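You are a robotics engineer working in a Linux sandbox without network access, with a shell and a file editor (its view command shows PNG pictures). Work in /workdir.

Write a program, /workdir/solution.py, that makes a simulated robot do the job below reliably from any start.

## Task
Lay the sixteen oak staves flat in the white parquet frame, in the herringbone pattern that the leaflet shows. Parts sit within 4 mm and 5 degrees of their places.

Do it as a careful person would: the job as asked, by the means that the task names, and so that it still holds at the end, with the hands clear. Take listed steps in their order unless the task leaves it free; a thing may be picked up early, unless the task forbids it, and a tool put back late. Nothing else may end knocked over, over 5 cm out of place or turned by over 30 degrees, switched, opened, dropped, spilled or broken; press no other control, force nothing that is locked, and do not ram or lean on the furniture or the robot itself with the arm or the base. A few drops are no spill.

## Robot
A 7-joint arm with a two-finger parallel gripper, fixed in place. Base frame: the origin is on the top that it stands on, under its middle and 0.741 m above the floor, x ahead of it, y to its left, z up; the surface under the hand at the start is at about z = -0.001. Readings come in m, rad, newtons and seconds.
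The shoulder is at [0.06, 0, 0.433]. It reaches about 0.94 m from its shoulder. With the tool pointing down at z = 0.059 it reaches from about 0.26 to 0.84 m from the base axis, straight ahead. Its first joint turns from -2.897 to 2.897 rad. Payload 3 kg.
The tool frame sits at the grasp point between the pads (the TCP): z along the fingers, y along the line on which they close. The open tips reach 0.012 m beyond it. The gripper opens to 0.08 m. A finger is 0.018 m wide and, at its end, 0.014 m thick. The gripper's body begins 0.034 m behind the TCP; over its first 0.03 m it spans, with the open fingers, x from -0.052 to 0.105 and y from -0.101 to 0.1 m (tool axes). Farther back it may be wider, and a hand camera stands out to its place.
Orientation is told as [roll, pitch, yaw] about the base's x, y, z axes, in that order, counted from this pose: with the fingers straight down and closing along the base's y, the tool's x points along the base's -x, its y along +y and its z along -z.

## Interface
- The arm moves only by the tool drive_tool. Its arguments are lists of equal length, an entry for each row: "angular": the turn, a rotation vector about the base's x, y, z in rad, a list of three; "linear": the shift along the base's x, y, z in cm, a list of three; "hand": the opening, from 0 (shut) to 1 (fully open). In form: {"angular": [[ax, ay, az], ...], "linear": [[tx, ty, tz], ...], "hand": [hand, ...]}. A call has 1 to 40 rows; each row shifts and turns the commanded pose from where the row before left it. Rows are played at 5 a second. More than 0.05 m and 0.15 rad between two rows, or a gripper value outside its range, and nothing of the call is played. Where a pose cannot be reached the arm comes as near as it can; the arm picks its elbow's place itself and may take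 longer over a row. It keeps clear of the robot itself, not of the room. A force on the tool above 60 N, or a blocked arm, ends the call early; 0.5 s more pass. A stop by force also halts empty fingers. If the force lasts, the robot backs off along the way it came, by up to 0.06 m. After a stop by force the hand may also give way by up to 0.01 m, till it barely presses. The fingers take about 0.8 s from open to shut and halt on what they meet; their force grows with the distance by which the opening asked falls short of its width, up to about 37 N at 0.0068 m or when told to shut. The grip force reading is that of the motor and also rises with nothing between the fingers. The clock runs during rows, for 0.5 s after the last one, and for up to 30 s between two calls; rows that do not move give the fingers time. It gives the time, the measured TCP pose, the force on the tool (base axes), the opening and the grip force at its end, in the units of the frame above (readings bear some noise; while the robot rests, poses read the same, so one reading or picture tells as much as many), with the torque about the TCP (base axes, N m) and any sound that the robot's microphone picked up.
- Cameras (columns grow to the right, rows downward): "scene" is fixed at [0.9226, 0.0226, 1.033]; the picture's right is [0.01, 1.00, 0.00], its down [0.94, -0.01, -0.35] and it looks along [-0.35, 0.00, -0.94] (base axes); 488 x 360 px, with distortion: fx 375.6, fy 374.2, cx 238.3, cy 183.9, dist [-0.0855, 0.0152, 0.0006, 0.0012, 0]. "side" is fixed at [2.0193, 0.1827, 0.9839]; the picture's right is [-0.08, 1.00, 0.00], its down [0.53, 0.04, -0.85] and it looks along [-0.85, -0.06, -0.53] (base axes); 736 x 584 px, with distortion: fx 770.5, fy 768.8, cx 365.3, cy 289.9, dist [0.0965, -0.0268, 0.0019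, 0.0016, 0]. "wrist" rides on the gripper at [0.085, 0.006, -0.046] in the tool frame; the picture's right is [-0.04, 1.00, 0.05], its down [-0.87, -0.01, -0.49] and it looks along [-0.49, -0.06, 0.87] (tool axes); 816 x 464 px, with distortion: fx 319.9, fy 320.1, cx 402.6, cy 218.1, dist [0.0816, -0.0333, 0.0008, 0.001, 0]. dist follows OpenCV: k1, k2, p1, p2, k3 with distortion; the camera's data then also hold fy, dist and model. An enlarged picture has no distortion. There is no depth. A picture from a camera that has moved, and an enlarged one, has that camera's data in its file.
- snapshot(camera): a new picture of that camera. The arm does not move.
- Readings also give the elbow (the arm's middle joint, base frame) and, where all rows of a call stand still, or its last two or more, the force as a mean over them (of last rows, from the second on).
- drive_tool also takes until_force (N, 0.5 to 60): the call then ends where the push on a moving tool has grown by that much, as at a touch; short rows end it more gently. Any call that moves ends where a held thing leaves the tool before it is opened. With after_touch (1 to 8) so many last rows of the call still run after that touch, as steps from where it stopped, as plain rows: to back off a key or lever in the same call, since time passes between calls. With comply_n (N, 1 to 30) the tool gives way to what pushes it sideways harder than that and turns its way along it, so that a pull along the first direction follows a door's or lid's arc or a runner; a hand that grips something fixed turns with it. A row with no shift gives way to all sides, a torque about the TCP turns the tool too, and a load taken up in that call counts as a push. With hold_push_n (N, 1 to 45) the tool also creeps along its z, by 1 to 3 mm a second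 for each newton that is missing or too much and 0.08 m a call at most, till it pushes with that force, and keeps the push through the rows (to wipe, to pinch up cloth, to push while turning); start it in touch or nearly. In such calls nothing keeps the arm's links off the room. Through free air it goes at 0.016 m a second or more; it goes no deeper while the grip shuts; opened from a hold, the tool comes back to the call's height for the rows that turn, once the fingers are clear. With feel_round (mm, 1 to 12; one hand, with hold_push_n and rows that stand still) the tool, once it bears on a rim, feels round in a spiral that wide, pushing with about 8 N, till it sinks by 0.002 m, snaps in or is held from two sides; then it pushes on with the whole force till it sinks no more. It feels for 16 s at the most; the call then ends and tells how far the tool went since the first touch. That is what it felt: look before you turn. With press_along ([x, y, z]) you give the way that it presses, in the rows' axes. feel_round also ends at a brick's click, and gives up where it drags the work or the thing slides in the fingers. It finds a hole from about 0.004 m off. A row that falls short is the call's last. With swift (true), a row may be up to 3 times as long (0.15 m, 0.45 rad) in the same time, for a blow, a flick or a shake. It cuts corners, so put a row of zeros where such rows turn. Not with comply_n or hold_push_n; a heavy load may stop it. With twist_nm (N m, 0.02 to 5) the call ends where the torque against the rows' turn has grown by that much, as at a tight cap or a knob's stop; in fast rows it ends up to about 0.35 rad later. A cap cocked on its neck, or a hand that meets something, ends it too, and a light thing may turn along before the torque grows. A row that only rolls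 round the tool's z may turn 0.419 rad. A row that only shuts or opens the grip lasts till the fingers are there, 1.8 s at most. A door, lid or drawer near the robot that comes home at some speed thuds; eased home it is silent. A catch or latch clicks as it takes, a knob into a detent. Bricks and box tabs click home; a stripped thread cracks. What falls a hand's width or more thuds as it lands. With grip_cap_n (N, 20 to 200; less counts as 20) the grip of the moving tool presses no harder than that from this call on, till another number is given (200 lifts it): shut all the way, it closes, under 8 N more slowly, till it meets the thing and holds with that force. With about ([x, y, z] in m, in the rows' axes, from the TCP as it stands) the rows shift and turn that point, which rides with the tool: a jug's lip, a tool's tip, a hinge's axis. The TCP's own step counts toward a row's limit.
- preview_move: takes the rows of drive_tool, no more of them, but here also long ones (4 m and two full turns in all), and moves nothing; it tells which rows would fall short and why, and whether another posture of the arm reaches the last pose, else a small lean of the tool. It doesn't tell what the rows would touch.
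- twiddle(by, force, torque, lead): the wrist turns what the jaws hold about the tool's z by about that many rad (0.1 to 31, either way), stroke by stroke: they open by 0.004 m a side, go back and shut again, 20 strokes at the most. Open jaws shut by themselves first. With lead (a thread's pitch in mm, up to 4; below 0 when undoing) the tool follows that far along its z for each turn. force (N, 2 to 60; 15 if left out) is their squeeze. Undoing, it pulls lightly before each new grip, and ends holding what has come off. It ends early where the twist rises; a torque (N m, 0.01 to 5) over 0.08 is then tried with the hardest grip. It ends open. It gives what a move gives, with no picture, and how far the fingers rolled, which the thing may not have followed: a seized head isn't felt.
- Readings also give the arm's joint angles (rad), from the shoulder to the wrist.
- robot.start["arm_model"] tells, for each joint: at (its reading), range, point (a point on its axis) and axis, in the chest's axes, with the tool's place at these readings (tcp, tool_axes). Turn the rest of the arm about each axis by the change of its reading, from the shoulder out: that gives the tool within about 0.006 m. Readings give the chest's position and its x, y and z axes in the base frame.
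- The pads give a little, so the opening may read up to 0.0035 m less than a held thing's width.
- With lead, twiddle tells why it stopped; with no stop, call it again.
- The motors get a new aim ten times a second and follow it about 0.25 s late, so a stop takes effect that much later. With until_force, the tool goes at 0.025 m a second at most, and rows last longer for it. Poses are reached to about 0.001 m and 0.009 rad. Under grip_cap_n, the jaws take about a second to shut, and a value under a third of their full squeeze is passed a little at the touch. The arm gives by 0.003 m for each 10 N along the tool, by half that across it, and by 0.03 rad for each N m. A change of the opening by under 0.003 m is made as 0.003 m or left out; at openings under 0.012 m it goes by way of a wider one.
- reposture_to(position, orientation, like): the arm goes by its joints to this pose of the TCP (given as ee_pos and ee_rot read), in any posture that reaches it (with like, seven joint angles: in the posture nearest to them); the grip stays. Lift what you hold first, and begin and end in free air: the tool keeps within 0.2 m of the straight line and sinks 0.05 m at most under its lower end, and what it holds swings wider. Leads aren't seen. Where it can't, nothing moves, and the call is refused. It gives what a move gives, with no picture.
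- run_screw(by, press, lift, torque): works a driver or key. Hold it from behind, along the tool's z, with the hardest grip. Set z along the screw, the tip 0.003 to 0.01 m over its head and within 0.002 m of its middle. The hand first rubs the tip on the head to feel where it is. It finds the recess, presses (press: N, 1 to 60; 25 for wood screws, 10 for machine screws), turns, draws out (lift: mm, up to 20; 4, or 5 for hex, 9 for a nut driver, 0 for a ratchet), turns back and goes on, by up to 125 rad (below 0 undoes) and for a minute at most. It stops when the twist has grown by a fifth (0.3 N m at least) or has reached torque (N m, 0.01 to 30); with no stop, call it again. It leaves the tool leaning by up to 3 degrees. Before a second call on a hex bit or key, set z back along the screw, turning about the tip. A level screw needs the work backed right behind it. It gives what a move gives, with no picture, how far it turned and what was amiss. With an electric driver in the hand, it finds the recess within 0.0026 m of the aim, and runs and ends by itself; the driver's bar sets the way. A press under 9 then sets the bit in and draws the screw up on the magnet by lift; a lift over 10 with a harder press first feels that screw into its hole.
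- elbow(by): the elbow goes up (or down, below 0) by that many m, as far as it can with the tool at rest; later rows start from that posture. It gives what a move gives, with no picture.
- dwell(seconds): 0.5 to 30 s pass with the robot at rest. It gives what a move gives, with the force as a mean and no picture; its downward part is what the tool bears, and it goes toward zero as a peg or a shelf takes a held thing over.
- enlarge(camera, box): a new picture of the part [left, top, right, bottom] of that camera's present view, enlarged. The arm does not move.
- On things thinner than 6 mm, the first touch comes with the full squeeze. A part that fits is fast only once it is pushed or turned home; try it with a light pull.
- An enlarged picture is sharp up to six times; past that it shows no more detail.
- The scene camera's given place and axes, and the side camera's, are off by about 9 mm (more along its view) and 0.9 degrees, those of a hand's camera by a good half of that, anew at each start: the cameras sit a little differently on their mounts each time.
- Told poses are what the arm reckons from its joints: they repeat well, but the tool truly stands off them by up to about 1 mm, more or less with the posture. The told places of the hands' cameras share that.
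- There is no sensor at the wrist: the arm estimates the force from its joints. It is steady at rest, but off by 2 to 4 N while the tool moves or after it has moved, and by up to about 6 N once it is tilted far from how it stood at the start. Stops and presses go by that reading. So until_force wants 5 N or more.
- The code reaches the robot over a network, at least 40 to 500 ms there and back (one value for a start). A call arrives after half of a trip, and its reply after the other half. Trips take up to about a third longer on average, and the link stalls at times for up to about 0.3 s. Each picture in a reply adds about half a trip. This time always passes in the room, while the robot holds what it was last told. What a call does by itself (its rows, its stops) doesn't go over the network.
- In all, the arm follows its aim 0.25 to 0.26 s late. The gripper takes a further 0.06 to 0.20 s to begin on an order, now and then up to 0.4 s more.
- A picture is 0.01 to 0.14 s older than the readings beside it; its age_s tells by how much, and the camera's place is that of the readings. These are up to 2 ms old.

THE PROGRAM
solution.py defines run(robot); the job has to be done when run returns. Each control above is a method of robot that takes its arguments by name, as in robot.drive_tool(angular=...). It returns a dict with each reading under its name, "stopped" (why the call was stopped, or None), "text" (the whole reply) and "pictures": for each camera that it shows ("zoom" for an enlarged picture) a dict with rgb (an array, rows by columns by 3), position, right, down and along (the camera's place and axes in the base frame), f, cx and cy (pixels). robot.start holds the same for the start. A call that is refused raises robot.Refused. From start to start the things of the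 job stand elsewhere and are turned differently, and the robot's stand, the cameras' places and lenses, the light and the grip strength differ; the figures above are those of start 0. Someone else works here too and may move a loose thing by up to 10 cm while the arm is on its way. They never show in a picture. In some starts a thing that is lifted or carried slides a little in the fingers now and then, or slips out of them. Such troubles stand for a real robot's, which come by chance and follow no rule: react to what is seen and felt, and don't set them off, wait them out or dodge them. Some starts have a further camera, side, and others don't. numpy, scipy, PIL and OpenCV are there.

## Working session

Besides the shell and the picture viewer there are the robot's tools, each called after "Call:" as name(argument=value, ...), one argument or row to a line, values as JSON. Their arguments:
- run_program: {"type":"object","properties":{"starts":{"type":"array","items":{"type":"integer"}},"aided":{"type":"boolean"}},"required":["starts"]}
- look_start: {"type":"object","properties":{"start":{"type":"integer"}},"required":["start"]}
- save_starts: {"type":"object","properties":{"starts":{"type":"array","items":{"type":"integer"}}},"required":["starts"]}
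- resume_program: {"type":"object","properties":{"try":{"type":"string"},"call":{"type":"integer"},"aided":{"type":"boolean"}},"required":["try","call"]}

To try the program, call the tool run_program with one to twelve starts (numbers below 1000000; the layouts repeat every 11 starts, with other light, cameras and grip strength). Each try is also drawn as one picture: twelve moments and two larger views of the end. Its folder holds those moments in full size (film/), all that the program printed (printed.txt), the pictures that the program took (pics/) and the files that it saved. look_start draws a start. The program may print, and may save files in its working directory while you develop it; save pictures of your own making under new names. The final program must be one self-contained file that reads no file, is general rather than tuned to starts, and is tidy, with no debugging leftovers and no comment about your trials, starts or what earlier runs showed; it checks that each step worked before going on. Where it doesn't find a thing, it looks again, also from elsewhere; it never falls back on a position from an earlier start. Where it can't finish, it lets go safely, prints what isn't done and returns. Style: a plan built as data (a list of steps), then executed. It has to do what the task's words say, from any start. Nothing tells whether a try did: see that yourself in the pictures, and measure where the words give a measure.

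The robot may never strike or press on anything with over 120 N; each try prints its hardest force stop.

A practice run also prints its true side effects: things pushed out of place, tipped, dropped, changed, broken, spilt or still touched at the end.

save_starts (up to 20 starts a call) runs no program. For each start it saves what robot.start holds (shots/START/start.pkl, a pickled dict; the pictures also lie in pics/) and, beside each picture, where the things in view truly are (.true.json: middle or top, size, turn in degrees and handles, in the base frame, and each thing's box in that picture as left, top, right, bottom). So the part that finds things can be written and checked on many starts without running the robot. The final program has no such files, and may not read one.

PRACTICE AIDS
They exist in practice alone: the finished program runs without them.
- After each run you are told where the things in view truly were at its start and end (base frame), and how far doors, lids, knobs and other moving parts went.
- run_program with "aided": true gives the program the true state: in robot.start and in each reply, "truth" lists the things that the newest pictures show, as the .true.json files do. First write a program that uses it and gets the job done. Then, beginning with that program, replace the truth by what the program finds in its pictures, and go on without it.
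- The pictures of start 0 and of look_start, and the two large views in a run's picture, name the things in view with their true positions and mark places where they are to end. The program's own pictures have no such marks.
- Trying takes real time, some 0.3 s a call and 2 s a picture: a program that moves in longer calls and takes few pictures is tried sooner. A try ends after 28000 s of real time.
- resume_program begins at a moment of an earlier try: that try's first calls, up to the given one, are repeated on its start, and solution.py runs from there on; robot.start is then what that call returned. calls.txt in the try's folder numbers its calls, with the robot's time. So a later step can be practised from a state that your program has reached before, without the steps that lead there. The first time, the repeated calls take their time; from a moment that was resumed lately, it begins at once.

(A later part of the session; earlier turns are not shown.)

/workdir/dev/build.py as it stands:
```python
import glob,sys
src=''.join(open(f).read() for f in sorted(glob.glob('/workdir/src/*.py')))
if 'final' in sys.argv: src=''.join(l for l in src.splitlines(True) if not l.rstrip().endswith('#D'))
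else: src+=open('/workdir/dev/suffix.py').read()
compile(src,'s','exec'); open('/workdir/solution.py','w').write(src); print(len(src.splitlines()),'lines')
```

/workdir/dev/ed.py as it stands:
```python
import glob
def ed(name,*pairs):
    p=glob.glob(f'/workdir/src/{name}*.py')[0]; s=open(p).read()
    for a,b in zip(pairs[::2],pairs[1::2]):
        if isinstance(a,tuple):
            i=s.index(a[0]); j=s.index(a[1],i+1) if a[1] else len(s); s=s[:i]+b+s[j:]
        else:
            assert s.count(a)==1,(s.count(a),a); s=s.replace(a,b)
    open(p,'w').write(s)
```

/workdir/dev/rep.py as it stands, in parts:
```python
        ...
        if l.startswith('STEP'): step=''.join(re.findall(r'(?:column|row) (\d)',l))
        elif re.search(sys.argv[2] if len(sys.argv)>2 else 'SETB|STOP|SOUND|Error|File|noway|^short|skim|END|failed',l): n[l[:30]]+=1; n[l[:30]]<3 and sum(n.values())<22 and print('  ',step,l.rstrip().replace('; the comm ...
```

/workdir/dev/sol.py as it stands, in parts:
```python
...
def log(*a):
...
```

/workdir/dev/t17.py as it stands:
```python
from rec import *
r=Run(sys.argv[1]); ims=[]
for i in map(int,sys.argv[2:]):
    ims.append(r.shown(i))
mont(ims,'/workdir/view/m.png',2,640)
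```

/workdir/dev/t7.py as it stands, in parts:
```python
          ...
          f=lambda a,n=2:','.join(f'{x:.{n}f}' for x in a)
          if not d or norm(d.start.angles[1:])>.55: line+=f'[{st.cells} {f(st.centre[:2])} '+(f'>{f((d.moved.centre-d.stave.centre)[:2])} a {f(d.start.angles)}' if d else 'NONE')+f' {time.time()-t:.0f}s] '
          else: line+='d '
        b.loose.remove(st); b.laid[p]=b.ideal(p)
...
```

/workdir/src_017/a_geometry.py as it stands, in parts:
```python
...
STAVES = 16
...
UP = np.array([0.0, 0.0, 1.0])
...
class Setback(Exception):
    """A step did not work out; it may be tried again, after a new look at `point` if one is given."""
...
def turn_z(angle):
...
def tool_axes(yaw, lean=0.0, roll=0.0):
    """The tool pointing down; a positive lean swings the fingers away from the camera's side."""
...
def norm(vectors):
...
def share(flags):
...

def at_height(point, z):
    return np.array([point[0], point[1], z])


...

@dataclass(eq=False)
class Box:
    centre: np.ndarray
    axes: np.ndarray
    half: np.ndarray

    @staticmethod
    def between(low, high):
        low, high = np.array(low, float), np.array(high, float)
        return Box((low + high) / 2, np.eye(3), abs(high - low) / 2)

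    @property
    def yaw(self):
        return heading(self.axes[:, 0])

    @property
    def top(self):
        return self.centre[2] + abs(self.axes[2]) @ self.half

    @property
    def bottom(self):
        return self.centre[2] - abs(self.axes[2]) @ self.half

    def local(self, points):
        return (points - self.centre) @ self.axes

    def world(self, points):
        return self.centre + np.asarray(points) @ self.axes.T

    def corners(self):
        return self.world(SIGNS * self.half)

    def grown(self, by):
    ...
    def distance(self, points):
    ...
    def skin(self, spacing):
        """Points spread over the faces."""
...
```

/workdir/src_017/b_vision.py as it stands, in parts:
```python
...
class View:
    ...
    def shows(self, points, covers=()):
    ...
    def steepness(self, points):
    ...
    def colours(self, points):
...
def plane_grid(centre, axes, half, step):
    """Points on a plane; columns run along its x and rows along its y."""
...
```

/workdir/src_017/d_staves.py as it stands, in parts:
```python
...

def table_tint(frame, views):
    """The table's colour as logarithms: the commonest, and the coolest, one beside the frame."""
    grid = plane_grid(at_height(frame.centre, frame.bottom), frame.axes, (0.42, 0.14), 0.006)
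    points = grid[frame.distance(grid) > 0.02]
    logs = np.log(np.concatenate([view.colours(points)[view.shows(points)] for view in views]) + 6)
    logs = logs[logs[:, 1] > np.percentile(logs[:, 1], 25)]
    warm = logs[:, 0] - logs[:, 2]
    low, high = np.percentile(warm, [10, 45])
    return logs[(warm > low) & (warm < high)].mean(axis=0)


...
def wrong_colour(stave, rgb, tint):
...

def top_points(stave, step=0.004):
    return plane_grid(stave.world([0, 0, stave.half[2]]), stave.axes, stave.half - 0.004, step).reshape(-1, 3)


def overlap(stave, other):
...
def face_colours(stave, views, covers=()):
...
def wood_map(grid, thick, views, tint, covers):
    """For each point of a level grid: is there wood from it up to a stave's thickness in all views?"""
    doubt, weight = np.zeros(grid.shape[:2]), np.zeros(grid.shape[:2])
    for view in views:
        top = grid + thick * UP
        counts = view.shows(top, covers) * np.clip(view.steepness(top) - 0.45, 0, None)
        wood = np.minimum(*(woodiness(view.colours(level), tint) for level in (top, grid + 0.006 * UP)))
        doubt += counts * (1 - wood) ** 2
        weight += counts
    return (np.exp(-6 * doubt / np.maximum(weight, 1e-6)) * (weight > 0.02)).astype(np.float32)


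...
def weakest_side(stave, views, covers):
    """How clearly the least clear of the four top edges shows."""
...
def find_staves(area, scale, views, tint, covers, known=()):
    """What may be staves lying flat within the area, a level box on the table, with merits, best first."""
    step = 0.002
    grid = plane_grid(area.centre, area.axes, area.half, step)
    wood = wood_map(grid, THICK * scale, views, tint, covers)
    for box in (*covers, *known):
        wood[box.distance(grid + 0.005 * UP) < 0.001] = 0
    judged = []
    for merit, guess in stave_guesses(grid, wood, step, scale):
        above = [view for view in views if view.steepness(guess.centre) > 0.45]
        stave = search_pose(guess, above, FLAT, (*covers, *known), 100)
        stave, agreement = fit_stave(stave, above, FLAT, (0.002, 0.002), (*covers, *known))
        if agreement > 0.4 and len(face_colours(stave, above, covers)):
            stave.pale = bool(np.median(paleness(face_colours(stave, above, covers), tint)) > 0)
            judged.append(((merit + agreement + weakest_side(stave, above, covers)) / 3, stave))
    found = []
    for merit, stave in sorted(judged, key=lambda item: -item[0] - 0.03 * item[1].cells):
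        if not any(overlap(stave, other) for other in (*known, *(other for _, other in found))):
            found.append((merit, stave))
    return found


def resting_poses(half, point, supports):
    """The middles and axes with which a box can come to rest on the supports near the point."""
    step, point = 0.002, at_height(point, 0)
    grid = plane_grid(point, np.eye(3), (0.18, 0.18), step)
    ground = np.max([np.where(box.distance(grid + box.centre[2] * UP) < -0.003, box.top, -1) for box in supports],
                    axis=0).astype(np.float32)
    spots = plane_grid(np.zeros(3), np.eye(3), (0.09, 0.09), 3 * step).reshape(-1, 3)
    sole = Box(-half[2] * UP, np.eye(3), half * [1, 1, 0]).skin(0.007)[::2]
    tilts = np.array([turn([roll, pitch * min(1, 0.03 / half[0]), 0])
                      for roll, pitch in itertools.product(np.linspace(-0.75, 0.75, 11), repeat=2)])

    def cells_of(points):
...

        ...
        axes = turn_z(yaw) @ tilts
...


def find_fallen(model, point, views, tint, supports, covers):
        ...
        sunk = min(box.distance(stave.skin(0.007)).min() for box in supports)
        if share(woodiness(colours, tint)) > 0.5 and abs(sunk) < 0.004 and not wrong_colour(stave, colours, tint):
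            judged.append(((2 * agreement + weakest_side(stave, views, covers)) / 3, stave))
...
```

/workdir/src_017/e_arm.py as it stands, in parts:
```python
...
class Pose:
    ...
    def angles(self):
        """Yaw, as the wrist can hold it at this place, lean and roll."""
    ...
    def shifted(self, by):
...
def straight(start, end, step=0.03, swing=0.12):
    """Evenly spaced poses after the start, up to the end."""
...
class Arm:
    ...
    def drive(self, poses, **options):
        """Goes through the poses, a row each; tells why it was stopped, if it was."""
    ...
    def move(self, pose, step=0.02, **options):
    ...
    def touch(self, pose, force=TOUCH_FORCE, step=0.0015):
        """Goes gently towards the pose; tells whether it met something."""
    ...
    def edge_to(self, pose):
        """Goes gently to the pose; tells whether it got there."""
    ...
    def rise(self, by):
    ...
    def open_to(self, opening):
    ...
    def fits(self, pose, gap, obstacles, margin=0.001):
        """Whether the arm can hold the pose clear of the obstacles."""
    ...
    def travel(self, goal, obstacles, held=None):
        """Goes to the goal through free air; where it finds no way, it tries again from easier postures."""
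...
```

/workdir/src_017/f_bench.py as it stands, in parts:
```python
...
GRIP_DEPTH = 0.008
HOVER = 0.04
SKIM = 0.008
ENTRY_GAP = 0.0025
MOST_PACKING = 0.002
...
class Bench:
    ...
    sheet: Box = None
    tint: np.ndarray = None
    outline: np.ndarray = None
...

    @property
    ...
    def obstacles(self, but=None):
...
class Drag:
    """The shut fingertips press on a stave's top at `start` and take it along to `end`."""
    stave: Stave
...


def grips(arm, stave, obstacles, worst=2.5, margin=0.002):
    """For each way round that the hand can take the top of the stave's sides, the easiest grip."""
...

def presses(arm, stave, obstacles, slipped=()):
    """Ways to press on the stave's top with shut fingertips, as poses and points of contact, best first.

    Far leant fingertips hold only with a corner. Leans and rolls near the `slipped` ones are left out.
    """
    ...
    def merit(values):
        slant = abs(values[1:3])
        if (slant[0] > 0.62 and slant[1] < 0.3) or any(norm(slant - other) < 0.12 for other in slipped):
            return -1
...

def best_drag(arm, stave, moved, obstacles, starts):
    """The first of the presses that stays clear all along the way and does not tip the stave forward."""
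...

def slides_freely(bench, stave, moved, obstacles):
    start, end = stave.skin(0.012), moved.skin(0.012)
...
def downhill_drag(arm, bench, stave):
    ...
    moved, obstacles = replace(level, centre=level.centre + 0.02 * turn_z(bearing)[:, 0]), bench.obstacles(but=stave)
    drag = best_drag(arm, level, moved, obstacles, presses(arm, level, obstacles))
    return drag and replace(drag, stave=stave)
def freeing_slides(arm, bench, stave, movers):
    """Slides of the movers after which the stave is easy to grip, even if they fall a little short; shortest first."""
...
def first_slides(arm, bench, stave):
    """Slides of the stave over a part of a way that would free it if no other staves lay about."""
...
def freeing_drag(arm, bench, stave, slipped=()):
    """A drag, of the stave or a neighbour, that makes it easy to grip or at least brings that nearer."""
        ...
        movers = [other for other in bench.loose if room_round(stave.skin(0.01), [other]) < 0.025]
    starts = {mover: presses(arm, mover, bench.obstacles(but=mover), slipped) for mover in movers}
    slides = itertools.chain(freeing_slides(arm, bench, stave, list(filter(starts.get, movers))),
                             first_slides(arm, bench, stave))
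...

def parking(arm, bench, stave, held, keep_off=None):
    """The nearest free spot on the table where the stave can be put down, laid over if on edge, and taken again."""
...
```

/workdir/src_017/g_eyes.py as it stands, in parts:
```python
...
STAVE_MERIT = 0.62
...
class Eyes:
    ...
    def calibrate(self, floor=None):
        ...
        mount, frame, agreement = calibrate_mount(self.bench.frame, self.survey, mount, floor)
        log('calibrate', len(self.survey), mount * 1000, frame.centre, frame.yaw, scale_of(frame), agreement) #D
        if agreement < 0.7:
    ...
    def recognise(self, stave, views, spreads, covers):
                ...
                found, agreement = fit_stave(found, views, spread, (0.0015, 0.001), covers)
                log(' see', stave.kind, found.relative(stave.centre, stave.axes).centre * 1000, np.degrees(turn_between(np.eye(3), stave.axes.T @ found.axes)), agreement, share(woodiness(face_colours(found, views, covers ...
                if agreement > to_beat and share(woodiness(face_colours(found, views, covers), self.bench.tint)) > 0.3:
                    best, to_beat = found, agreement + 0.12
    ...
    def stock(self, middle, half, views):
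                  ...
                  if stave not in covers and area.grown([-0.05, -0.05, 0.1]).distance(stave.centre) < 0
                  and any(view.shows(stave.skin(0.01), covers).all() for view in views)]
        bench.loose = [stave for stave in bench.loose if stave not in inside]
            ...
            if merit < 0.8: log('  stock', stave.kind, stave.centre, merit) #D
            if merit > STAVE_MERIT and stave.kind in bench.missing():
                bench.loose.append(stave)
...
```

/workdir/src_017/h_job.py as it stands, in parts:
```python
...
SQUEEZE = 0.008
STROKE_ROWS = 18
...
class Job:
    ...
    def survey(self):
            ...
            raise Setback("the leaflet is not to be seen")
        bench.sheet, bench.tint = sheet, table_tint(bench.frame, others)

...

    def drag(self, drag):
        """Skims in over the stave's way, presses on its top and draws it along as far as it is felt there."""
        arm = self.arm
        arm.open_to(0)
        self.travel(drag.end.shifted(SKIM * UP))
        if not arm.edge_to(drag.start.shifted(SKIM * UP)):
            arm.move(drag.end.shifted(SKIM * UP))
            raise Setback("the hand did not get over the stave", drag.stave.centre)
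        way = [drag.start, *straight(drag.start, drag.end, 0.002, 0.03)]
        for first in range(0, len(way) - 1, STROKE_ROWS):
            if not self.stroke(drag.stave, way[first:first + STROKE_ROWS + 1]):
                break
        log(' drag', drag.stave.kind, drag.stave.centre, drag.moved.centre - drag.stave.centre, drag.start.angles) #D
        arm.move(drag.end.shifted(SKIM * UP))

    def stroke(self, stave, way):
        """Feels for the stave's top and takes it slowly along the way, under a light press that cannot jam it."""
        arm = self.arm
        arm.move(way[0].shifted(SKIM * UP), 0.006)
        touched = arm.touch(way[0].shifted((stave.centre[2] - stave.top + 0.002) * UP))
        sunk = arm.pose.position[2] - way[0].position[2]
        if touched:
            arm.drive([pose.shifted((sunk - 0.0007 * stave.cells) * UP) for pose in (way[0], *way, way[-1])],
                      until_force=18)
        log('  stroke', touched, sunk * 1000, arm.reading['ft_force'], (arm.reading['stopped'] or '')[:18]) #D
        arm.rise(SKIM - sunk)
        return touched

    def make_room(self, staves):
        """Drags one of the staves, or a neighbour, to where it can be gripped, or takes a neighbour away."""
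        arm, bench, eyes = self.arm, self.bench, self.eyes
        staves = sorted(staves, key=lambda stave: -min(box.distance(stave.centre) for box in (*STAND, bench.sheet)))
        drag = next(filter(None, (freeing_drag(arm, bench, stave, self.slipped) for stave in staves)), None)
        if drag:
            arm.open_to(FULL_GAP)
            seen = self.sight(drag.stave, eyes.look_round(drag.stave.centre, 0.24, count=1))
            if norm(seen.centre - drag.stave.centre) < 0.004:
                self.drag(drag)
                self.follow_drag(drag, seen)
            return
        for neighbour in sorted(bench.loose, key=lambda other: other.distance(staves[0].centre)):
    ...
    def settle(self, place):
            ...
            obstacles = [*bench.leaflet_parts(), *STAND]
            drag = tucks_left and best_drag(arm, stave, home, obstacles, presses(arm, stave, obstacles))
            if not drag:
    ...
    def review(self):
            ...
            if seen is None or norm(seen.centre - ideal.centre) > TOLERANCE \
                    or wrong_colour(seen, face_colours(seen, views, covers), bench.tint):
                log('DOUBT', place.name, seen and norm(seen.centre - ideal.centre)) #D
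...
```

```bash
cd /workdir/dev && grep -c Palette ../src/d_staves.py; cat > e1.py <<'E'
from ed import ed
import re,glob
ed('d_',('def table_tint','def top_points'),'''@dataclass(eq=False)
class Palette:
    """The table's colour as logarithms, and the shade that divides dark oak from pale in this light."""
    table: np.ndarray
    divide: float = 0.2

    @staticmethod
    def beside(frame, views):
        """The table's colour is the commonest, and the coolest, one beside the frame."""
        grid = plane_grid(at_height(frame.centre, frame.bottom), frame.axes, (0.42, 0.14), 0.006)
        points = grid[frame.distance(grid) > 0.02]
        logs = np.log(np.concatenate([view.colours(points)[view.shows(points)] for view in views]) + 6)
        logs = logs[logs[:, 1] > np.percentile(logs[:, 1], 25)]
        warm = logs[:, 0] - logs[:, 2]
        low, high = np.percentile(warm, [10, 45])
        return Palette(logs[(warm > low) & (warm < high)].mean(axis=0))

    def woodiness(self, rgb):
        """From 0 for the table's colour to 1 for oak."""
        return np.clip(((np.log(rgb + 6) - self.table) @ [1, -0.5, -0.5] - 0.07) / 0.12, 0, 1)

    def shade(self, rgb):
        """Rests more on hue than on brightness, so that it holds in shadow."""
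        red, green, blue = np.moveaxis(np.log(rgb + 6) - self.table, -1, 0)
        return float(np.median((green - blue) - 0.5 * (red - green) + 0.15 * red))

    def belies(self, stave, rgb):
        """Whether the colours are plainly those of the other oak."""
        return (self.divide - self.shade(rgb)) * (1 if stave.pale else -1) > 0.06


''',
'woodiness(view.colours(level), tint)','palette.woodiness(view.colours(level))',
'share(woodiness(colours, tint)) > 0.5 and abs(sunk) < 0.004 and not wrong_colour(stave, colours, tint)','share(palette.woodiness(colours)) > 0.5 and abs(sunk) < 0.004 and not palette.belies(stave, colours)',
'with merits, best first','with merit and shade',
('            stave.pale = bool(np.median','def resting_poses'),'''            judged.append((stave, (merit + agreement + weakest_side(stave, above, covers)) / 3,
                           palette.shade(face_colours(stave, above, covers))))
    found = []
    for stave, merit, shade in sorted(judged, key=lambda item: -item[1] - 0.03 * item[0].cells):
        if not any(overlap(stave, other) for other in (*known, *(item[0] for item in found))):
            found.append((stave, merit, shade))
    return found


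''')
ed('f_','    tint: np.ndarray = None','    palette: Palette = None')
ed('g_',"agreement, share(woodiness(face_colours(found, views, covers), self.bench.tint))) #D","agreement) #D",
'share(woodiness(face_colours(found, views, covers), self.bench.tint)) > 0.3:','share(self.bench.palette.woodiness(face_colours(found, views, covers))) > 0.3:',
('                  and any(view.shows(stave.skin','            if merit > STAVE_MERIT and'),
'''                  and any(view.steepness(stave.centre) > 0.6 and view.shows(stave.skin(0.01), covers).all()
                          for view in views)]
        bench.loose = [stave for stave in bench.loose if stave not in inside]
        found = find_staves(area, bench.scale, views, bench.palette, [bench.frame, *covers],
                            [*bench.loose, *bench.clutter])
        shades = [shade for _, merit, shade in found if merit > STAVE_MERIT]
        if len(shades) > 0.75 * STAVES:
            bench.palette.divide = np.percentile(shades, [25, 75]).mean()
            log('shades', bench.palette.divide, np.sort(shades) * 100) #D
        for stave, merit, shade in found:
            stave.pale = bool(shade > bench.palette.divide)
            if merit < 0.8: log('  stock', stave.kind, stave.centre, merit) #D
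''')
ed('h_','bench.sheet, bench.tint = sheet, table_tint(bench.frame, others)','bench.sheet, bench.palette = sheet, Palette.beside(bench.frame, others)',
'wrong_colour(seen, face_colours(seen, views, covers), bench.tint)','bench.palette.belies(seen, face_colours(seen, views, covers))')
p='/workdir/src/d_staves.py'; s=open(p).read(); open(p,'w').write(re.sub(r'\btint\b','palette',s))

# towing
ed('f_',('    """The shut fingertips press on a stave\'s top at','def grips'),'''    """The fingertips take a stave along from `start` to `end`: shut on its top, or from an opening by its sides."""
    stave: Stave
    moved: Stave
    start: Pose
    end: Pose
    opening: float = 0.0

    @property
    def skim(self):
        """The lift with which the fingertips pass over the stave."""
        return (0.02 if self.opening else 0.008) * UP


''','SKIM = 0.008\n','',
('def best_drag','def slides_freely'),'''def pinches(arm, stave, obstacles):
    """Poses with the open fingers round a square stave, at any angle to its sides, least leant first."""
    if stave.cells > 1 or stave.on_edge:
        return []
    slants = itertools.product(sorted(np.arange(-11, 12) * 0.1, key=abs), np.radians(np.arange(0, 360, 15)))
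    middle = stave.world([0, 0, stave.half[2] - 0.002])
    poses = (Pose(middle - 0.003 * axes[:, 2], axes) for axes in (tool_axes(stave.yaw + yaw, lean) for lean, yaw in slants))
    return [pose for pose in poses if arm.fits(pose, PINCH_GAP, obstacles)][:40]


def clear_drag(arm, stave, moved, obstacles, start, opening):
    """The drag from that start, if the hand stays clear all along the way."""
    swing = turn_z(moved.yaw - stave.yaw)
    end = Pose(moved.centre + swing @ (start.position - stave.centre), swing @ start.axes)
    drag = Drag(stave, moved, start, end, opening)
    clear = abs(end.angles[0] - start.angles[0]) < 2 and all(
        arm.fits(pose.shifted(lift), opening, obstacles, margin=0.001 if opening else -0.002)
        for lift in (0, drag.skim) for pose in [start, *straight(start, end, 0.02, 0.3)[::-1]])
    return drag if clear else None


def pinching_drag(arm, stave, moved, obstacles, starts):
    return first_of(clear_drag(arm, stave, moved, obstacles, start, PINCH_GAP) for start in starts)


def pressing_drag(arm, stave, moved, obstacles, starts):
    """The first of the presses, if possible set a little back, that stays clear and does not tip the stave."""
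    way = (moved.centre - stave.centre) / max(norm(moved.centre - stave.centre), 1e-6)
    return first_of(clear_drag(arm, stave, moved, obstacles, pose.shifted(-back * way), 0)
                    for (pose, point), back in itertools.product(starts, (0.007, 0))
                    if stave.distance(point + np.outer([-0.004 - back, 0.0135 - back], way)).max() < 0.001)


''','drag = best_drag(arm, level','drag = pressing_drag(arm, level','HOVER = 0.04\n','HOVER = 0.04\nPINCH_GAP = 0.072\n',
('    starts = {mover: presses','def parking'),'''    ways = (pinches, pinching_drag), (functools.partial(presses, slipped=slipped), pressing_drag)
    for find_starts, find_drag in ways:
        starts = {mover: find_starts(arm, mover, bench.obstacles(but=mover)) for mover in movers}
        slides = itertools.chain(freeing_slides(arm, bench, stave, list(filter(starts.get, movers))),
                                 first_slides(arm, bench, stave) if starts[stave] else ())
        drag = first_of(find_drag(arm, mover, moved, bench.obstacles(but=mover), starts[mover])
                        for mover, moved in slides)
        if drag:
            return drag
    return None


''')
ed('a_','def at_height','''def first_of(results):
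    return next(filter(None, results), None)


def at_height''')
ed('h_',('    def drag(self','    def make_room'),'''    def drag(self, drag):
        """Skims in over the stave's way, takes the stave along it and comes off again."""
        arm = self.arm
        arm.open_to(drag.opening)
        self.travel(drag.end.shifted(drag.skim))
        got_over = arm.edge_to(drag.start.shifted(drag.skim))
        if got_over and drag.opening:
            self.tow(drag)
        elif got_over:
            self.stroke(drag)
        log(' drag', drag.stave.kind, drag.stave.centre, drag.moved.centre - drag.stave.centre, drag.start.angles, drag.opening) #D
        arm.move(drag.end.shifted(drag.skim))
        if not got_over:
            raise Setback("the hand did not get over the stave", drag.stave.centre)

    def tow(self, drag):
        """Pinches the stave and takes it along just clear of the table."""
        arm = self.arm
        if arm.edge_to(drag.start):
            arm.open_to(2 * drag.stave.half[1] - SQUEEZE)
            log('  tow', arm.gap) #D
            arm.rise(0.002)
            arm.edge_to(drag.end.shifted(0.002 * UP))
            arm.open_to(drag.opening)
        arm.rise(drag.start.position[2] + drag.skim[2] - arm.pose.position[2])

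    def stroke(self, drag):
        """Draws the stave along slowly under a light press, feeling for its top anew after each short stroke."""
        arm, stave = self.arm, drag.stave
        way = [drag.start, *straight(drag.start, drag.end, 0.002, 0.03)]
        for first in range(0, len(way) - 1, STROKE_ROWS):
            part = way[first:first + STROKE_ROWS + 1]
            touched = arm.touch(part[0].shifted((stave.centre[2] - stave.top + 0.002) * UP))
            sunk = arm.pose.position[2] - part[0].position[2]
            pressed = [pose.shifted((sunk - 0.0007 * stave.cells) * UP) for pose in (part[0], *part, part[-1])]
            drawn = touched and not arm.drive(pressed, until_force=18)
            log('  stroke', touched, sunk * 1000, arm.reading['ft_force'], (arm.reading['stopped'] or '')[:18]) #D
            arm.rise(drag.skim[2] - sunk)
            if not drawn:
                return

''','drag = next(filter(None, (freeing_drag(arm, bench, stave, self.slipped) for stave in staves)), None)','drag = first_of(freeing_drag(arm, bench, stave, self.slipped) for stave in staves)',
'tucks_left and best_drag(','tucks_left and pressing_drag(')
ed('f_','''def pinches(arm, stave, obstacles):''','''def pinches(arm, stave, obstacles, slipped=()):''',
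('    slants = itertools.product(sorted','def clear_drag'),'''    leans = [lean for lean in sorted(np.arange(-11, 12) * 0.1, key=abs) if not has_slipped((lean, 0), slipped)]
    turns = [tool_axes(stave.yaw + yaw, lean) for lean in leans for yaw in np.radians(np.arange(0, 360, 15))]
    poses = [Pose(stave.world([0, 0, stave.half[2] - 0.002]) - 0.003 * axes[:, 2], axes) for axes in turns]
    return [pose for pose in poses if arm.fits(pose, PINCH_GAP, obstacles)][:40]


''',
('    ways = (pinches','        slides = itertools.chain'),'''    for find_starts, find_drag in ((pinches, pinching_drag), (presses, pressing_drag)):
        starts = {mover: find_starts(arm, mover, bench.obstacles(but=mover), slipped) for mover in movers}
''',
'def presses(','''def has_slipped(slant, slipped):
    """Whether a stave has stayed behind under fingertips with nearly that lean and roll."""
    return any(norm(np.abs(slant) - other) < 0.12 for other in slipped)


def presses(''',
'''    Far leant fingertips hold only with a corner. Leans and rolls near the `slipped` ones are left out.''','''    Far leant fingertips hold only with a corner.''',
'''        slant = abs(values[1:3])
        if (slant[0] > 0.62 and slant[1] < 0.3) or any(norm(slant - other) < 0.12 for other in slipped):''','''        if (abs(values[1]) > 0.62 and abs(values[2]) < 0.3) or has_slipped(values[1:3], slipped):''')
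E
python3 e1.py; grep -n 'tint\|SKIM\|best_drag' ../src/*.py; sed -i "s/if not d or norm(d.start.angles\[1:\])>.55: line+=f'\[/if not d or (d.stave.cells==1 and not d.opening) or time.time()-t>20: line+=f'[/; s/else: line+='d '/else: line+=f'P{d.start.angles[1]:.1f} ' if d.opening else 'd '/" t7.py; (timeout 550 python3 t7.py 11 1 2 3 4 & timeout 550 python3 t7.py 5 6 7 8 9 10; wait)
```

```text
0
../src/g_eyes.py:155:            found.append(find_fallen(model, point, views, bench.tint, bench.supports(), covers))
11: P-0.7 P-0.1 [1 0.17,-0.08 >0.12,-0.03 a -0.09,-0.91,0.30 13s] d P0.3 d 
5: [1 0.19,-0.00 >0.01,-0.04 a -2.97,-0.07,-0.65 23s] [1 0.06,-0.15 >0.01,-0.12 a -1.98,-0.87,-0.31 9s] d 
6: P0.5 P-0.1 P-0.9 d 
1: [1 0.17,0.14 >0.08,-0.04 a -0.17,-0.84,0.51 22s] d [1 0.17,-0.05 >0.12,-0.09 a 3.22,0.58,0.01 11s] d 
7: P0.3 d d P0.5 d 
2: P0.3 d P0.2 d 
8: P0.2 P-0.9 d d 
3: P0.3 P-0.2 [1 0.17,-0.05 >0.11,-0.10 a 3.19,0.58,-0.09 10s] d d 
9: P0.2 [1 0.18,0.02 >0.11,-0.14 a 3.37,0.47,0.10 16s] d P0.2 d d 
4: P-0.1 d P0.5 d P0.1 d 
10: d P-0.2 P0.4 d d [1 0.19,0.03 >0.12,-0.02 a 2.79,0.55,-0.01 14s] d 
```

```bash
cd /workdir && sed -i 's/bench.tint/bench.palette/' src/g_eyes.py && python3 dev/build.py && (python3 -m pyflakes solution.py 2>&1 | head -5)
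```

```text
2279 lines
python3.13: No module named pyflakes
```

Call:
run_program(
  starts=[38,33,42,39,41,37],
  aided=true,
)

```text
start 38: the program ran to its end; ended at 1039 s after 487 calls; force stops 0; side effects: none; picture: runs/018_start38/film.png
truly, at the start (base frame, m): parquet frame middle [0.414, -0.203, 0.004], turned 2.0 degrees; short pale stave middle [0.148, -0.239, 0.003], turned 97.0 degrees; square pale stave middle [0.184, -0.004, 0.003], turned 120.0 degrees; long dark stave middle [0.771, -0.353, 0.003], turned -91.0 degrees; long dark stave middle [0.693, -0.243, 0.003], turned 92.0 degrees; long dark stave middle [0.036, -0.389, 0.003], turned 80.0 degrees; short dark stave middle [0.045, -0.268, 0.003], turned 83.0 degrees; square dark stave middle [0.056, -0.144, 0.003], turned 80.0 degrees; square pale stave middle [0.695, -0.115, 0.003], turned 77.0 degrees; short pale stave middle [0.681, -0.37, 0.003], turned 104.0 degrees; long pale stave middle [0.228, -0.386, 0.003], turned 89.0 degrees; long pale stave middle [0.14, -0.385, 0.003], turned 76.0 degrees; long pale stave middle [0.605, -0.38, 0.003], turned -84.0 degrees; long pale stave middle [0.206, -0.205, 0.003], turned 99.0 degrees; square dark stave middle [0.776, -0.069, 0.003], turned 83.0 degrees; short dark stave middle [0.764, -0.2, 0.003], turned 81.0 degrees
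truly, at the end (base frame, m): parquet frame middle [0.413, -0.203, 0.004], turned 2.0 degrees; short pale stave middle [0.494, -0.137, 0.016], turned 2.0 degrees; square pale stave middle [0.511, -0.096, 0.016], turned 2.0 degrees; long dark stave middle [0.518, -0.262, 0.016], turned -88.0 degrees; long dark stave middle [0.31, -0.226, 0.016], turned 92.0 degrees; long dark stave middle [0.389, -0.141, 0.016], turned 92.0 degrees; short dark stave middle [0.429, -0.119, 0.016], turned 92.0 degrees; square dark stave middle [0.436, -0.305, 0.016], turned 92.0 degrees; square pale stave middle [0.307, -0.145, 0.016], turned -178.0 degrees; short pale stave middle [0.327, -0.103, 0.016], turned -178.0 degrees; long pale stave middle [0.394, -0.264, 0.016], turned 2.0 degrees; long pale stave middle [0.433, -0.222, 0.016], turned 2.0 degrees; long pale stave middle [0.475, -0.179, 0.016], turned 2.0 degrees; long pale stave middle [0.354, -0.309, 0.016], turned 2.0 degrees; square dark stave middle [0.469, -0.097, 0.016], turned 92.0 degrees; short dark stave middle [0.477, -0.283, 0.016], turned 92.0 degrees
16 of 16 staves are laid and checked.

start 33: the program ran to its end; ended at 2202 s after 831 calls; force stops 0; side effects: none; picture: runs/018_start33/film.png
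truly, at the start (base frame, m): parquet frame middle [0.51, 0.067, 0.01], turned 50.0 degrees; short pale stave middle [0.293, -0.107, 0.01], turned 131.0 degrees; square pale stave middle [0.223, -0.038, 0.01], turned 132.0 degrees; long dark stave middle [0.57, 0.234, 0.01], turned 142.0 degrees; long dark stave middle [0.802, 0.146, 0.01], turned 136.0 degrees; long dark stave middle [0.844, 0.215, 0.01], turned 155.0 degrees; short dark stave middle [0.39, -0.211, 0.01], turned -55.0 degrees; square dark stave middle [0.582, 0.4, 0.01], turned 144.0 degrees; square pale stave middle [0.171, -0.076, 0.01], turned 137.0 degrees; short pale stave middle [0.232, -0.161, 0.01], turned 99.0 degrees; long pale stave middle [0.448, -0.182, 0.01], turned 110.0 degrees; long pale stave middle [0.696, 0.253, 0.01], turned -30.0 degrees; long pale stave middle [0.724, 0.122, 0.01], turned -68.0 degrees; long pale stave middle [0.334, -0.013, 0.01], turned 127.0 degrees; square dark stave middle [0.657, 0.457, 0.01], turned 154.0 degrees; short dark stave middle [0.701, 0.338, 0.01], turned 148.0 degrees
truly, at the end (base frame, m): parquet frame middle [0.534, 0.05, 0.01], turned 52.0 degrees; short pale stave middle [0.415, 0.049, 0.021], turned 52.0 degrees; square pale stave middle [0.432, 0.012, 0.021], turned -128.0 degrees; long dark stave middle [0.478, 0.069, 0.021], turned 141.0 degrees; long dark stave middle [0.489, -0.034, 0.021], turned 142.0 degrees; long dark stave middle [0.634, 0.088, 0.021], turned 141.0 degrees; short dark stave middle [0.626, 0.047, 0.021], turned -39.0 degrees; square dark stave middle [0.617, 0.007, 0.021], turned 141.0 degrees; square pale stave middle [0.519, 0.18, 0.021], turned -128.0 degrees; short pale stave middle [0.536,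 0.143, 0.021], turned -128.0 degrees; long pale stave middle [0.564, 0.001, 0.021], turned 52.0 degrees; long pale stave middle [0.558, 0.052, 0.021], turned 52.0 degrees; long pale stave middle [0.553, 0.106, 0.021], turned -128.0 degrees; long pale stave middle [0.571, -0.051, 0.021], turned 51.0 degrees; square dark stave middle [0.494, 0.15, 0.021], turned 142.0 degrees; short dark stave middle [0.486, 0.109, 0.021], turned 141.0 degrees
While trying to lay the short pale stave at column 1, row 6: the frame does not seem to be where it was.
While trying to lay the short pale stave at column 5, row 5: the arm was stopped on its way.
While trying to lay the short pale stave at column 5, row 5: a fallen stave cannot be cleared away.
While trying to lay the short pale stave at column 5, row 5: the arm was stopped on its way.
While trying to lay the short pale stave at column 5, row 5: the arm was stopped on its way.
16 of 16 staves are laid and checked.

start 42: the program ran to its end; ended at 1016 s after 506 calls; force stops 0; side effects: none; picture: runs/018_start42/film.png
truly, at the start (base frame, m): parquet frame middle [0.496, 0.107, 0.004], turned 52.0 degrees; short pale stave middle [0.325, -0.1, 0.003], turned 149.0 degrees; square pale stave middle [0.237, -0.071, 0.003], turned 141.0 degrees; long dark stave middle [0.277, 0.022, 0.003], turned 143.0 degrees; long dark stave middle [0.75, 0.243, 0.003], turned 127.0 degrees; long dark stave middle [0.712, 0.17, 0.003], turned -32.0 degrees; short dark stave middle [0.649, 0.315, 0.003], turned 121.0 degrees; square dark stave middle [0.583, 0.389, 0.003], turned 151.0 degrees; square pale stave middle [0.18, 0.023, 0.003], turned 143.0 degrees; short pale stave middle [0.248, -0.175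, 0.003], turned 153.0 degrees; long pale stave middle [0.465, -0.126, 0.003], turned 143.0 degrees; long pale stave middle [0.408, -0.202, 0.003], turned 144.0 degrees; long pale stave middle [0.353, -0.276, 0.003], turned 159.0 degrees; long pale stave middle [0.831, 0.283, 0.003], turned -46.0 degrees; square dark stave middle [0.593, 0.48, 0.003], turned 154.0 degrees; short dark stave middle [0.724, 0.407, 0.003], turned 136.0 degrees
truly, at the end (base frame, m): parquet frame middle [0.496, 0.107, 0.004], turned 52.0 degrees; short pale stave middle [0.366, 0.106, 0.015], turned -128.0 degrees; square pale stave middle [0.384, 0.066, 0.015], turned -128.0 degrees; long dark stave middle [0.606, 0.149, 0.015], turned 142.0 degrees; long dark stave middle [0.447, 0.016, 0.015], turned 142.0 degrees; long dark stave middle [0.435, 0.128, 0.015], turned -38.0 degrees; short dark stave middle [0.444, 0.173, 0.015], turned 142.0 degrees; square dark stave middle [0.453, 0.217, 0.015], turned 142.0 degrees; square pale stave middle [0.479, 0.25, 0.015], turned -128.0 degrees; short pale stave middle [0.498, 0.209, 0.015], turned -128.0 degrees; long pale stave middle [0.523, 0.111, 0.015], turned -128.0 degrees; long pale stave middle [0.517, 0.168, 0.015], turned -128.0 degrees; long pale stave middle [0.538, -0.004, 0.015], turned -128.0 degrees; long pale stave middle [0.529, 0.054, 0.015], turned -128.0 degrees; square dark stave middle [0.587, 0.06, 0.015], turned 142.0 degrees; short dark stave middle [0.596, 0.103, 0.015], turned 142.0 degrees
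16 of 16 staves are laid and checked.

start 39: the program ran to its end; ended at 1034 s after 547 calls; force stops 0; side effects: none; picture: runs/018_start39/film.png
truly, at the start (base frame, m): parquet frame middle [0.463, 0.108, 0.01], turned 48.0 degrees; short pale stave middle [0.309, -0.107, 0.009], turned 140.0 degrees; square pale stave middle [0.582, 0.401, 0.009], turned 166.0 degrees; long dark stave middle [0.296, 0.012, 0.009], turned -47.0 degrees; long dark stave middle [0.802, 0.195, 0.009], turned 140.0 degrees; long dark stave middle [0.391, -0.195, 0.009], turned 127.0 degrees; short dark stave middle [0.324, -0.262, 0.009], turned -39.0 degrees; square dark stave middle [0.209, 0.02, 0.009], turned 147.0 degrees; square pale stave middle [0.586, 0.49, 0.009], turned 112.0 degrees; short pale stave middle [0.253, -0.194, 0.009], turned 133.0 degrees; long pale stave middle [0.75, 0.154, 0.009], turned 134.0 degrees; long pale stave middle [0.554, 0.283, 0.009], turned -43.0 degrees; long pale stave middle [0.651, 0.294, 0.009], turned -45.0 degrees; long pale stave middle [0.437, -0.133, 0.009], turned -45.0 degrees; square dark stave middle [0.171, -0.085, 0.009], turned 131.0 degrees; short dark stave middle [0.728, 0.36, 0.009], turned 128.0 degrees
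truly, at the end (base frame, m): parquet frame middle [0.463, 0.108, 0.01], turned 47.0 degrees; short pale stave middle [0.473, 0.203, 0.021], turned -133.0 degrees; square pale stave middle [0.355, 0.077, 0.021], turned 47.0 degrees; long dark stave middle [0.411, 0.025, 0.021], turned -43.0 degrees; long dark stave middle [0.408, 0.133, 0.021], turned -43.0 degrees; long dark stave middle [0.409, 0.078, 0.021], turned 137.0 degrees; short dark stave middle [0.558, 0.097, 0.021], turned -43.0 degrees; square dark stave middle [0.431, 0.214, 0.021], turned 137.0 degrees; square pale stave middle [0.457, 0.243, 0.021], turned 48.0 degrees; short pale stave middle [0.34, 0.116, 0.021], turned 48.0 degrees; long pale stave middle [0.495, 0.0, 0.021], turned 47.0 degrees; long pale stave middle [0.491, 0.055, 0.021], turned 47.0 degrees; long pale stave middle [0.488, 0.164, 0.021], turned -133.0 degrees; long pale stave middle [0.489, 0.108, 0.021], turned -133.0 degrees; square dark stave middle [0.546, 0.057, 0.021], turned 137.0 degrees; short dark stave middle [0.419, 0.174, 0.021], turned 137.0 degrees
While trying to lay the long dark stave at column 1, row 2: the arm was stopped on its way.
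While trying to lay the short dark stave at column 5, row 1: the short dark stave is not where it was.
16 of 16 staves are laid and checked.

start 41: the program ran to its end; ended at 1124 s after 578 calls; force stops 0; side effects: none; picture: runs/018_start41/film.png
truly, at the start (base frame, m): parquet frame middle [0.417, -0.249, 0.006], turned -2.0 degrees; short pale stave middle [0.157, -0.253, 0.005], turned 87.0 degrees; square pale stave middle [0.627, -0.134, 0.005], turned 96.0 degrees; long dark stave middle [0.233, -0.177, 0.005], turned 83.0 degrees; long dark stave middle [0.648, -0.426, 0.005], turned 85.0 degrees; long dark stave middle [0.025, -0.369, 0.005], turned -97.0 degrees; short dark stave middle [0.128, -0.359, 0.005], turned -101.0 degrees; square dark stave middle [0.227, -0.286, 0.005], turned 68.0 degrees; square pale stave middle [0.115, -0.155, 0.005], turned 96.0 degrees; short pale stave middle [0.04, -0.25, 0.005], turned 90.0 degrees; long pale stave middle [0.21, -0.389, 0.005], turned 79.0 degrees; long pale stave middle [0.679, -0.281, 0.005], turned -113.0 degrees; long pale stave middle [0.737, -0.417, 0.005], turned -63.0 degrees; long pale stave middle [0.591, -0.435, 0.005], turned 86.0 degrees; square dark stave middle [0.712, -0.158, 0.005], turned 63.0 degrees; short dark stave middle [0.766, -0.293, 0.005], turned 73.0 degrees
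truly, at the end (base frame, m): parquet frame middle [0.417, -0.249, 0.006], turned -2.0 degrees; short pale stave middle [0.338, -0.141, 0.017], turned -2.0 degrees; square pale stave middle [0.315, -0.181, 0.017], turned 178.0 degrees; long dark stave middle [0.312, -0.263, 0.017], turned 88.0 degrees; long dark stave middle [0.517, -0.315, 0.017], turned 87.0 degrees; long dark stave middle [0.397, -0.185, 0.017], turned -92.0 degrees; short dark stave middle [0.474, -0.334, 0.017], turned -92.0 degrees; square dark stave middle [0.481, -0.147, 0.017], turned 88.0 degrees; square pale stave middle [0.525, -0.149, 0.017], turned 178.0 degrees; short pale stave middle [0.502, -0.189, 0.017], turned 178.0 degrees; long pale stave middle [0.48, -0.23, 0.017], turned -3.0 degrees; long pale stave middle [0.35, -0.35, 0.017], turned 178.0 degrees; long pale stave middle [0.436, -0.269, 0.017], turned -2.0 degrees; long pale stave middle [0.392, -0.309, 0.017], turned -2.0 degrees; square dark stave middle [0.432, -0.351, 0.017], turned 88.0 degrees; short dark stave middle [0.439, -0.166, 0.017], turned 87.0 degrees
While trying to lay the short pale stave at column 5, row 5: the arm was stopped on its way.
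While trying to lay the short pale stave at column 5, row 5: the arm was stopped on its way.
While trying to lay the long pale stave at column 1, row 1: the long pale stave slipped out of the fingers.
While trying to lay the long pale stave at column 4, row 4: the long pale stave slipped out of the fingers.
16 of 16 staves are laid and checked.

start 37: the program ran to its end; ended at 1109 s after 513 calls; force stops 0; side effects: none; picture: runs/018_start37/film.png
truly, at the start (base frame, m): parquet frame middle [0.522, 0.12, 0.007], turned 44.0 degrees; short pale stave middle [0.761, 0.368, 0.006], turned 127.0 degrees; square pale stave middle [0.628, 0.429, 0.006], turned 111.0 degrees; long dark stave middle [0.305, -0.253, 0.006], turned 118.0 degrees; long dark stave middle [0.825, 0.203, 0.006], turned 134.0 degrees; long dark stave middle [0.85, 0.262, 0.006], turned 136.0 degrees; short dark stave middle [0.712, 0.3, 0.006], turned 102.0 degrees; square dark stave middle [0.271, 0.076, 0.006], turned 162.0 degrees; square pale stave middle [0.183, 0.0, 0.006], turned 110.0 degrees; short pale stave middle [0.268, -0.121, 0.006], turned 132.0 degrees; long pale stave middle [0.442, -0.117, 0.006], turned 121.0 degrees; long pale stave middle [0.399, -0.16, 0.006], turned 127.0 degrees; long pale stave middle [0.74, 0.158, 0.006], turned 119.0 degrees; long pale stave middle [0.607, 0.321, 0.006], turned -28.0 degrees; square dark stave middle [0.664, 0.364, 0.006], turned 122.0 degrees; short dark stave middle [0.319, -0.076, 0.006], turned 122.0 degrees
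truly, at the end (base frame, m): parquet frame middle [0.522, 0.12, 0.007], turned 43.0 degrees; short pale stave middle [0.538, 0.217, 0.018], turned 44.0 degrees; square pale stave middle [0.409, 0.096, 0.018], turned 44.0 degrees; long dark stave middle [0.464, 0.094, 0.018], turned 133.0 degrees; long dark stave middle [0.466, 0.149, 0.018], turned 133.0 degrees; long dark stave middle [0.636, 0.145, 0.018], turned 134.0 degrees; short dark stave middle [0.481, 0.19, 0.018], turned 134.0 degrees; square dark stave middle [0.605, 0.062, 0.018], turned 134.0 degrees; square pale stave middle [0.525, 0.26, 0.018], turned -137.0 degrees; short pale stave middle [0.396, 0.138, 0.018], turned 43.0 degrees; long pale stave middle [0.549, 0.12, 0.018], turned 44.0 degrees; long pale stave middle [0.548, 0.064, 0.018], turned 44.0 degrees; long pale stave middle [0.547, 0.007, 0.018], turned 44.0 degrees; long pale stave middle [0.551, 0.175, 0.018], turned 43.0 degrees; square dark stave middle [0.496, 0.231, 0.018], turned 134.0 degrees; short dark stave middle [0.62, 0.103, 0.018], turned 134.0 degrees
16 of 16 staves are laid and checked.
```

```bash
cd /workdir && cp -r src src_018 && cd dev && python3 rep.py 018 'Error|File|noway|FELL|failed|SLIPPED|DOUBT|tow' | cut -c1-130 | sed 's/ stave at column//' ; sed -n '/column 5, row 5/,/column 1, row 1/p' ../runs/018_start33/out.txt | grep 'STOP\|SETB\|stray\|park\| drag\|grip\|stroke' | sed 's/; the commanded pose is now the measured one//; s/ stave//; s/stopped in row.*left the tool/left/' | cut -c1-120 | head -50; grep -m1 -B8 -A8 'does not seem' ../runs/018_start33/out.txt | grep 'frame\|grip\|STEP'
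```

```text
== 018_start33 laid 16 ok 15/15 worst 2.4 frame moved 29
   15   tow 0.0482
   56   tow 0.0503
   55 noway [0.267 -0.192 0.085] [-0.675 0.009 0.003] [-0.7 0.4 -0.1 3.0 -0.1 -0.3 0.0] [0.264 -0.194 0.076] [2.5 -0.0 0.0] 0.0195
   55 noway [0.267 -0.192 0.085] [-0.675 0.009 0.003] [-0.7 0.4 -0.1 3.0 -0.1 -0.3 0.0] [0.264 -0.194 0.076] [2.5 -0.0 0.0] 0.0195
   55 noway [0.407 -0.237 0.151] [-0.604 -0.005 0.003] [-0.7 0.3 0.1 2.6 -0.1 0.2 0.1] [0.264 -0.194 0.076] [2.5 -0.0 0.0] 0.0195 
   55 noway [0.267 -0.191 0.085] [-0.675 0.002 0.003] [-0.7 0.4 -0.0 3.0 -0.1 -0.3 -0.0] [0.264 -0.194 0.075] [2.5 -0.0 0.0] 0.019
   55 noway [0.267 -0.191 0.085] [-0.675 0.002 0.003] [-0.7 0.4 -0.0 3.0 -0.1 -0.3 -0.0] [0.264 -0.194 0.075] [2.5 -0.0 0.0] 0.019
   55 noway [0.407 -0.237 0.150] [-0.602 -0.004 -0.000] [-0.6 0.3 0.0 2.6 -0.0 0.2 0.0] [0.264 -0.194 0.075] [2.5 -0.0 0.0] 0.0195
   55 noway [0.266 -0.189 0.084] [-0.674 0.007 0.002] [-0.7 0.4 -0.0 3.0 -0.0 -0.3 -0.1] [0.263 -0.194 0.075] [2.5 -0.0 0.0] 0.020
   55 noway [0.266 -0.189 0.084] [-0.674 0.007 0.002] [-0.7 0.4 -0.0 3.0 -0.0 -0.3 -0.1] [0.263 -0.194 0.075] [2.5 -0.0 0.0] 0.020
   41   tow 0.036
    DOUBT square dark 4, row 1 None
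== 018_start37 laid 16 ok 15/15 worst 1.9 frame moved 0
   15   tow 0.0378
   66   tow 0.0403
   66   tow 0.0515
   41   tow 0.0378
    DOUBT square dark 5, row 6 0.0041
== 018_start38 laid 16 ok 15/15 worst 2.6 frame moved 1
   66   tow 0.054
    DOUBT square dark 5, row 6 0.00375
== 018_start39 laid 16 ok 15/15 worst 1.8 frame moved 0
   56   tow 0.0367
   56   tow 0.0501
   66   tow 0.0367
   41   tow 0.0499
== 018_start41 laid 16 ok 15/15 worst 2.8 frame moved 0
   15   tow 0.0402
   15   tow 0.0402
   15   tow 0.04
   66   tow 0.0408
    DOUBT square dark 4, row 1 None
== 018_start42 laid 16 ok 15/15 worst 2.4 frame moved 0
   15   tow 0.039
   66   tow 0.053
   41   tow 0.039
  stroke True 1.09 [-3.0 2.5 3.7] 
 drag short pale [0.232 -0.160 0.010] [0.022 -0.028 0.000] [0.307 -0.055 0.001] 0
 grip short pale [0.253 -0.186 0.010] 0.0625 -0.858 [1.2 -0.2 -0.6]
STOP left [0.408 -0.009 0.067] [-0.0 0.5 0.0 2.8 0.0 -0.1 -1.3] [-1.3 0.3 0.7]
SETBACK the arm was stopped on its way 760 54 left
 stray short pale [0.392 -0.044 0.027] 1.46 0.297 True 0.838
 grip short pale [0.392 -0.044 0.029] 0.0625 -0.806 [-0.888 0.417 -0.014]
 park [0.338 -0.100 0.018] True
 stray short pale [0.323 -0.122 0.017] 2.47 0.00935 True 0.997
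 grip short pale [0.323 -0.122 0.018] 0.0625 -0.806 [-0.300 -0.357 -0.642]
 park [0.320 -0.124 0.018] True
 stray short pale [0.304 -0.143 0.017] 2.47 0.0163 True 0.999
 grip short pale [0.304 -0.143 0.018] 0.0625 -0.806 [0.769 -0.744 0.448]
 park [0.301 -0.147 0.018] True
 stray short pale [0.285 -0.167 0.017] 2.47 0.0182 True 0.99
 grip short pale [0.285 -0.167 0.018] 0.0625 -0.806 [0.326 0.871 0.332]
 park [0.282 -0.170 0.018] True
 stray short pale [0.268 -0.192 0.015] 2.47 0.0424 True 0.974
 grip short pale [0.268 -0.192 0.018] 0.0625 -0.806 [0.082 -0.317 0.660]
 park [0.264 -0.194 0.018] True
 stray short pale [0.277 -0.174 0.017] 2.47 0.00798 True 0.988
 grip short pale [0.277 -0.174 0.018] 0.0625 -0.806 [-0.132 0.107 -0.197]
 park [0.282 -0.171 0.018] True
 stray short pale [0.267 -0.192 0.016] 2.47 0.0214 True 0.99
SETBACK a fallen cannot be cleared away 1.22e+03 81 None
 grip short pale [0.267 -0.191 0.018] 0.0625 -0.806 [0.388 -0.269 0.143]
 park [0.264 -0.194 0.018] True
 stray short pale [0.278 -0.173 0.017] 2.48 0.0155 True 0.99
 grip short pale [0.278 -0.173 0.018] 0.0625 -0.806 [0.608 -0.759 -0.064]
 park [0.282 -0.171 0.018] True
 stray short pale [0.267 -0.191 0.016] 2.48 0.0385 True 0.983
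 grip short pale [0.267 -0.190 0.018] 0.0625 -0.806 [0.579 0.100 0.115]
 park [0.263 -0.194 0.018] True
STOP left [0.272 -0.192 0.087] [-0.7 0.4 0.0 3.0 -0.0 -0.2 -0.1] [-0.5 1.4 -0.4]
SETBACK the arm was stopped on its way 1.46e+03 90 left
 stray short pale [0.274 -0.183 0.016] 2.46 0.0189 True 0.997
 grip short pale [0.274 -0.183 0.018] 0.0625 -0.806 [-0.366 -0.446 0.362]
 park [0.273 -0.183 0.018] True
 stray short pale [0.289 -0.162 0.017] 2.47 0.0177 True 0.98
 grip short pale [0.289 -0.163 0.018] 0.0625 -0.806 [0.031 -0.374 0.142]
 park [0.293 -0.158 0.018] True
 stray short pale [0.277 -0.178 0.017] 2.47 0.0193 True 0.985
 grip short pale [0.277 -0.178 0.018] 0.0625 -0.806 [0.714 -0.410 0.564]
 park [0.274 -0.182 0.018] True
 stray short pale [0.258 -0.202 0.018] 2.48 0.0186 True 0.981
 grip short pale [0.259 -0.202 0.018] 0.0625 -0.806 [-0.138 -0.195 0.676]
 park [0.255 -0.205 0.018] True
STOP left [0.257 -0.204 0.078] [-1.1 0.5 0.5 2.9 0.8 -0.3 -1.9] [-0.4 -1.1 1.9]
SETBACK the arm was stopped on its way 1.7e+03 106 left
 stray short pale [0.243 -0.184 0.009] 0.535 0.0364 False 1
STEP lay the short pale stave at column 1, row 6 72.1 20
 grip short pale stave [0.293 -0.107 0.010] 0.0625 -0.858 [0.5 1.0 -0.2]
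 frame [0.026 0.709 0.003] 0.305 9/11 2/17
SETBACK the frame does not seem to be where it was 107 14 None
 frame [1.5 1.5 -0.0] 2.12 113/121 13/85
```

```bash
cd /workdir/dev && python3 t17.py 018_start33 10 11 12 13; sed -n 22,50p ../runs/018_start33/calls.txt | awk '{printf "%s:%s:%s ", $1,$2,substr($4,1,4)}'
```

```text
22:41.7:snap 23:43.6:repo 24:46.0:driv 25:46.4:snap 26:50.3:driv 27:50.7:snap 28:53.0:driv 29:54.8:driv 30:58.9:driv 31:61.0:driv 32:66.6:driv 33:68.8:repo 34:72.1:driv 35:72.5:snap 36:88.6:driv 37:91.0:repo 38:94.7:driv 39:95.1:snap 40:96.6:driv 41:99.3:driv 42:101.5:driv 43:103.2:driv 44:106.9:driv 45:107.3:snap 46:112.2:driv 47:117.7:driv 48:119.5:driv 49:121.0:driv 50:122.9:driv 
```

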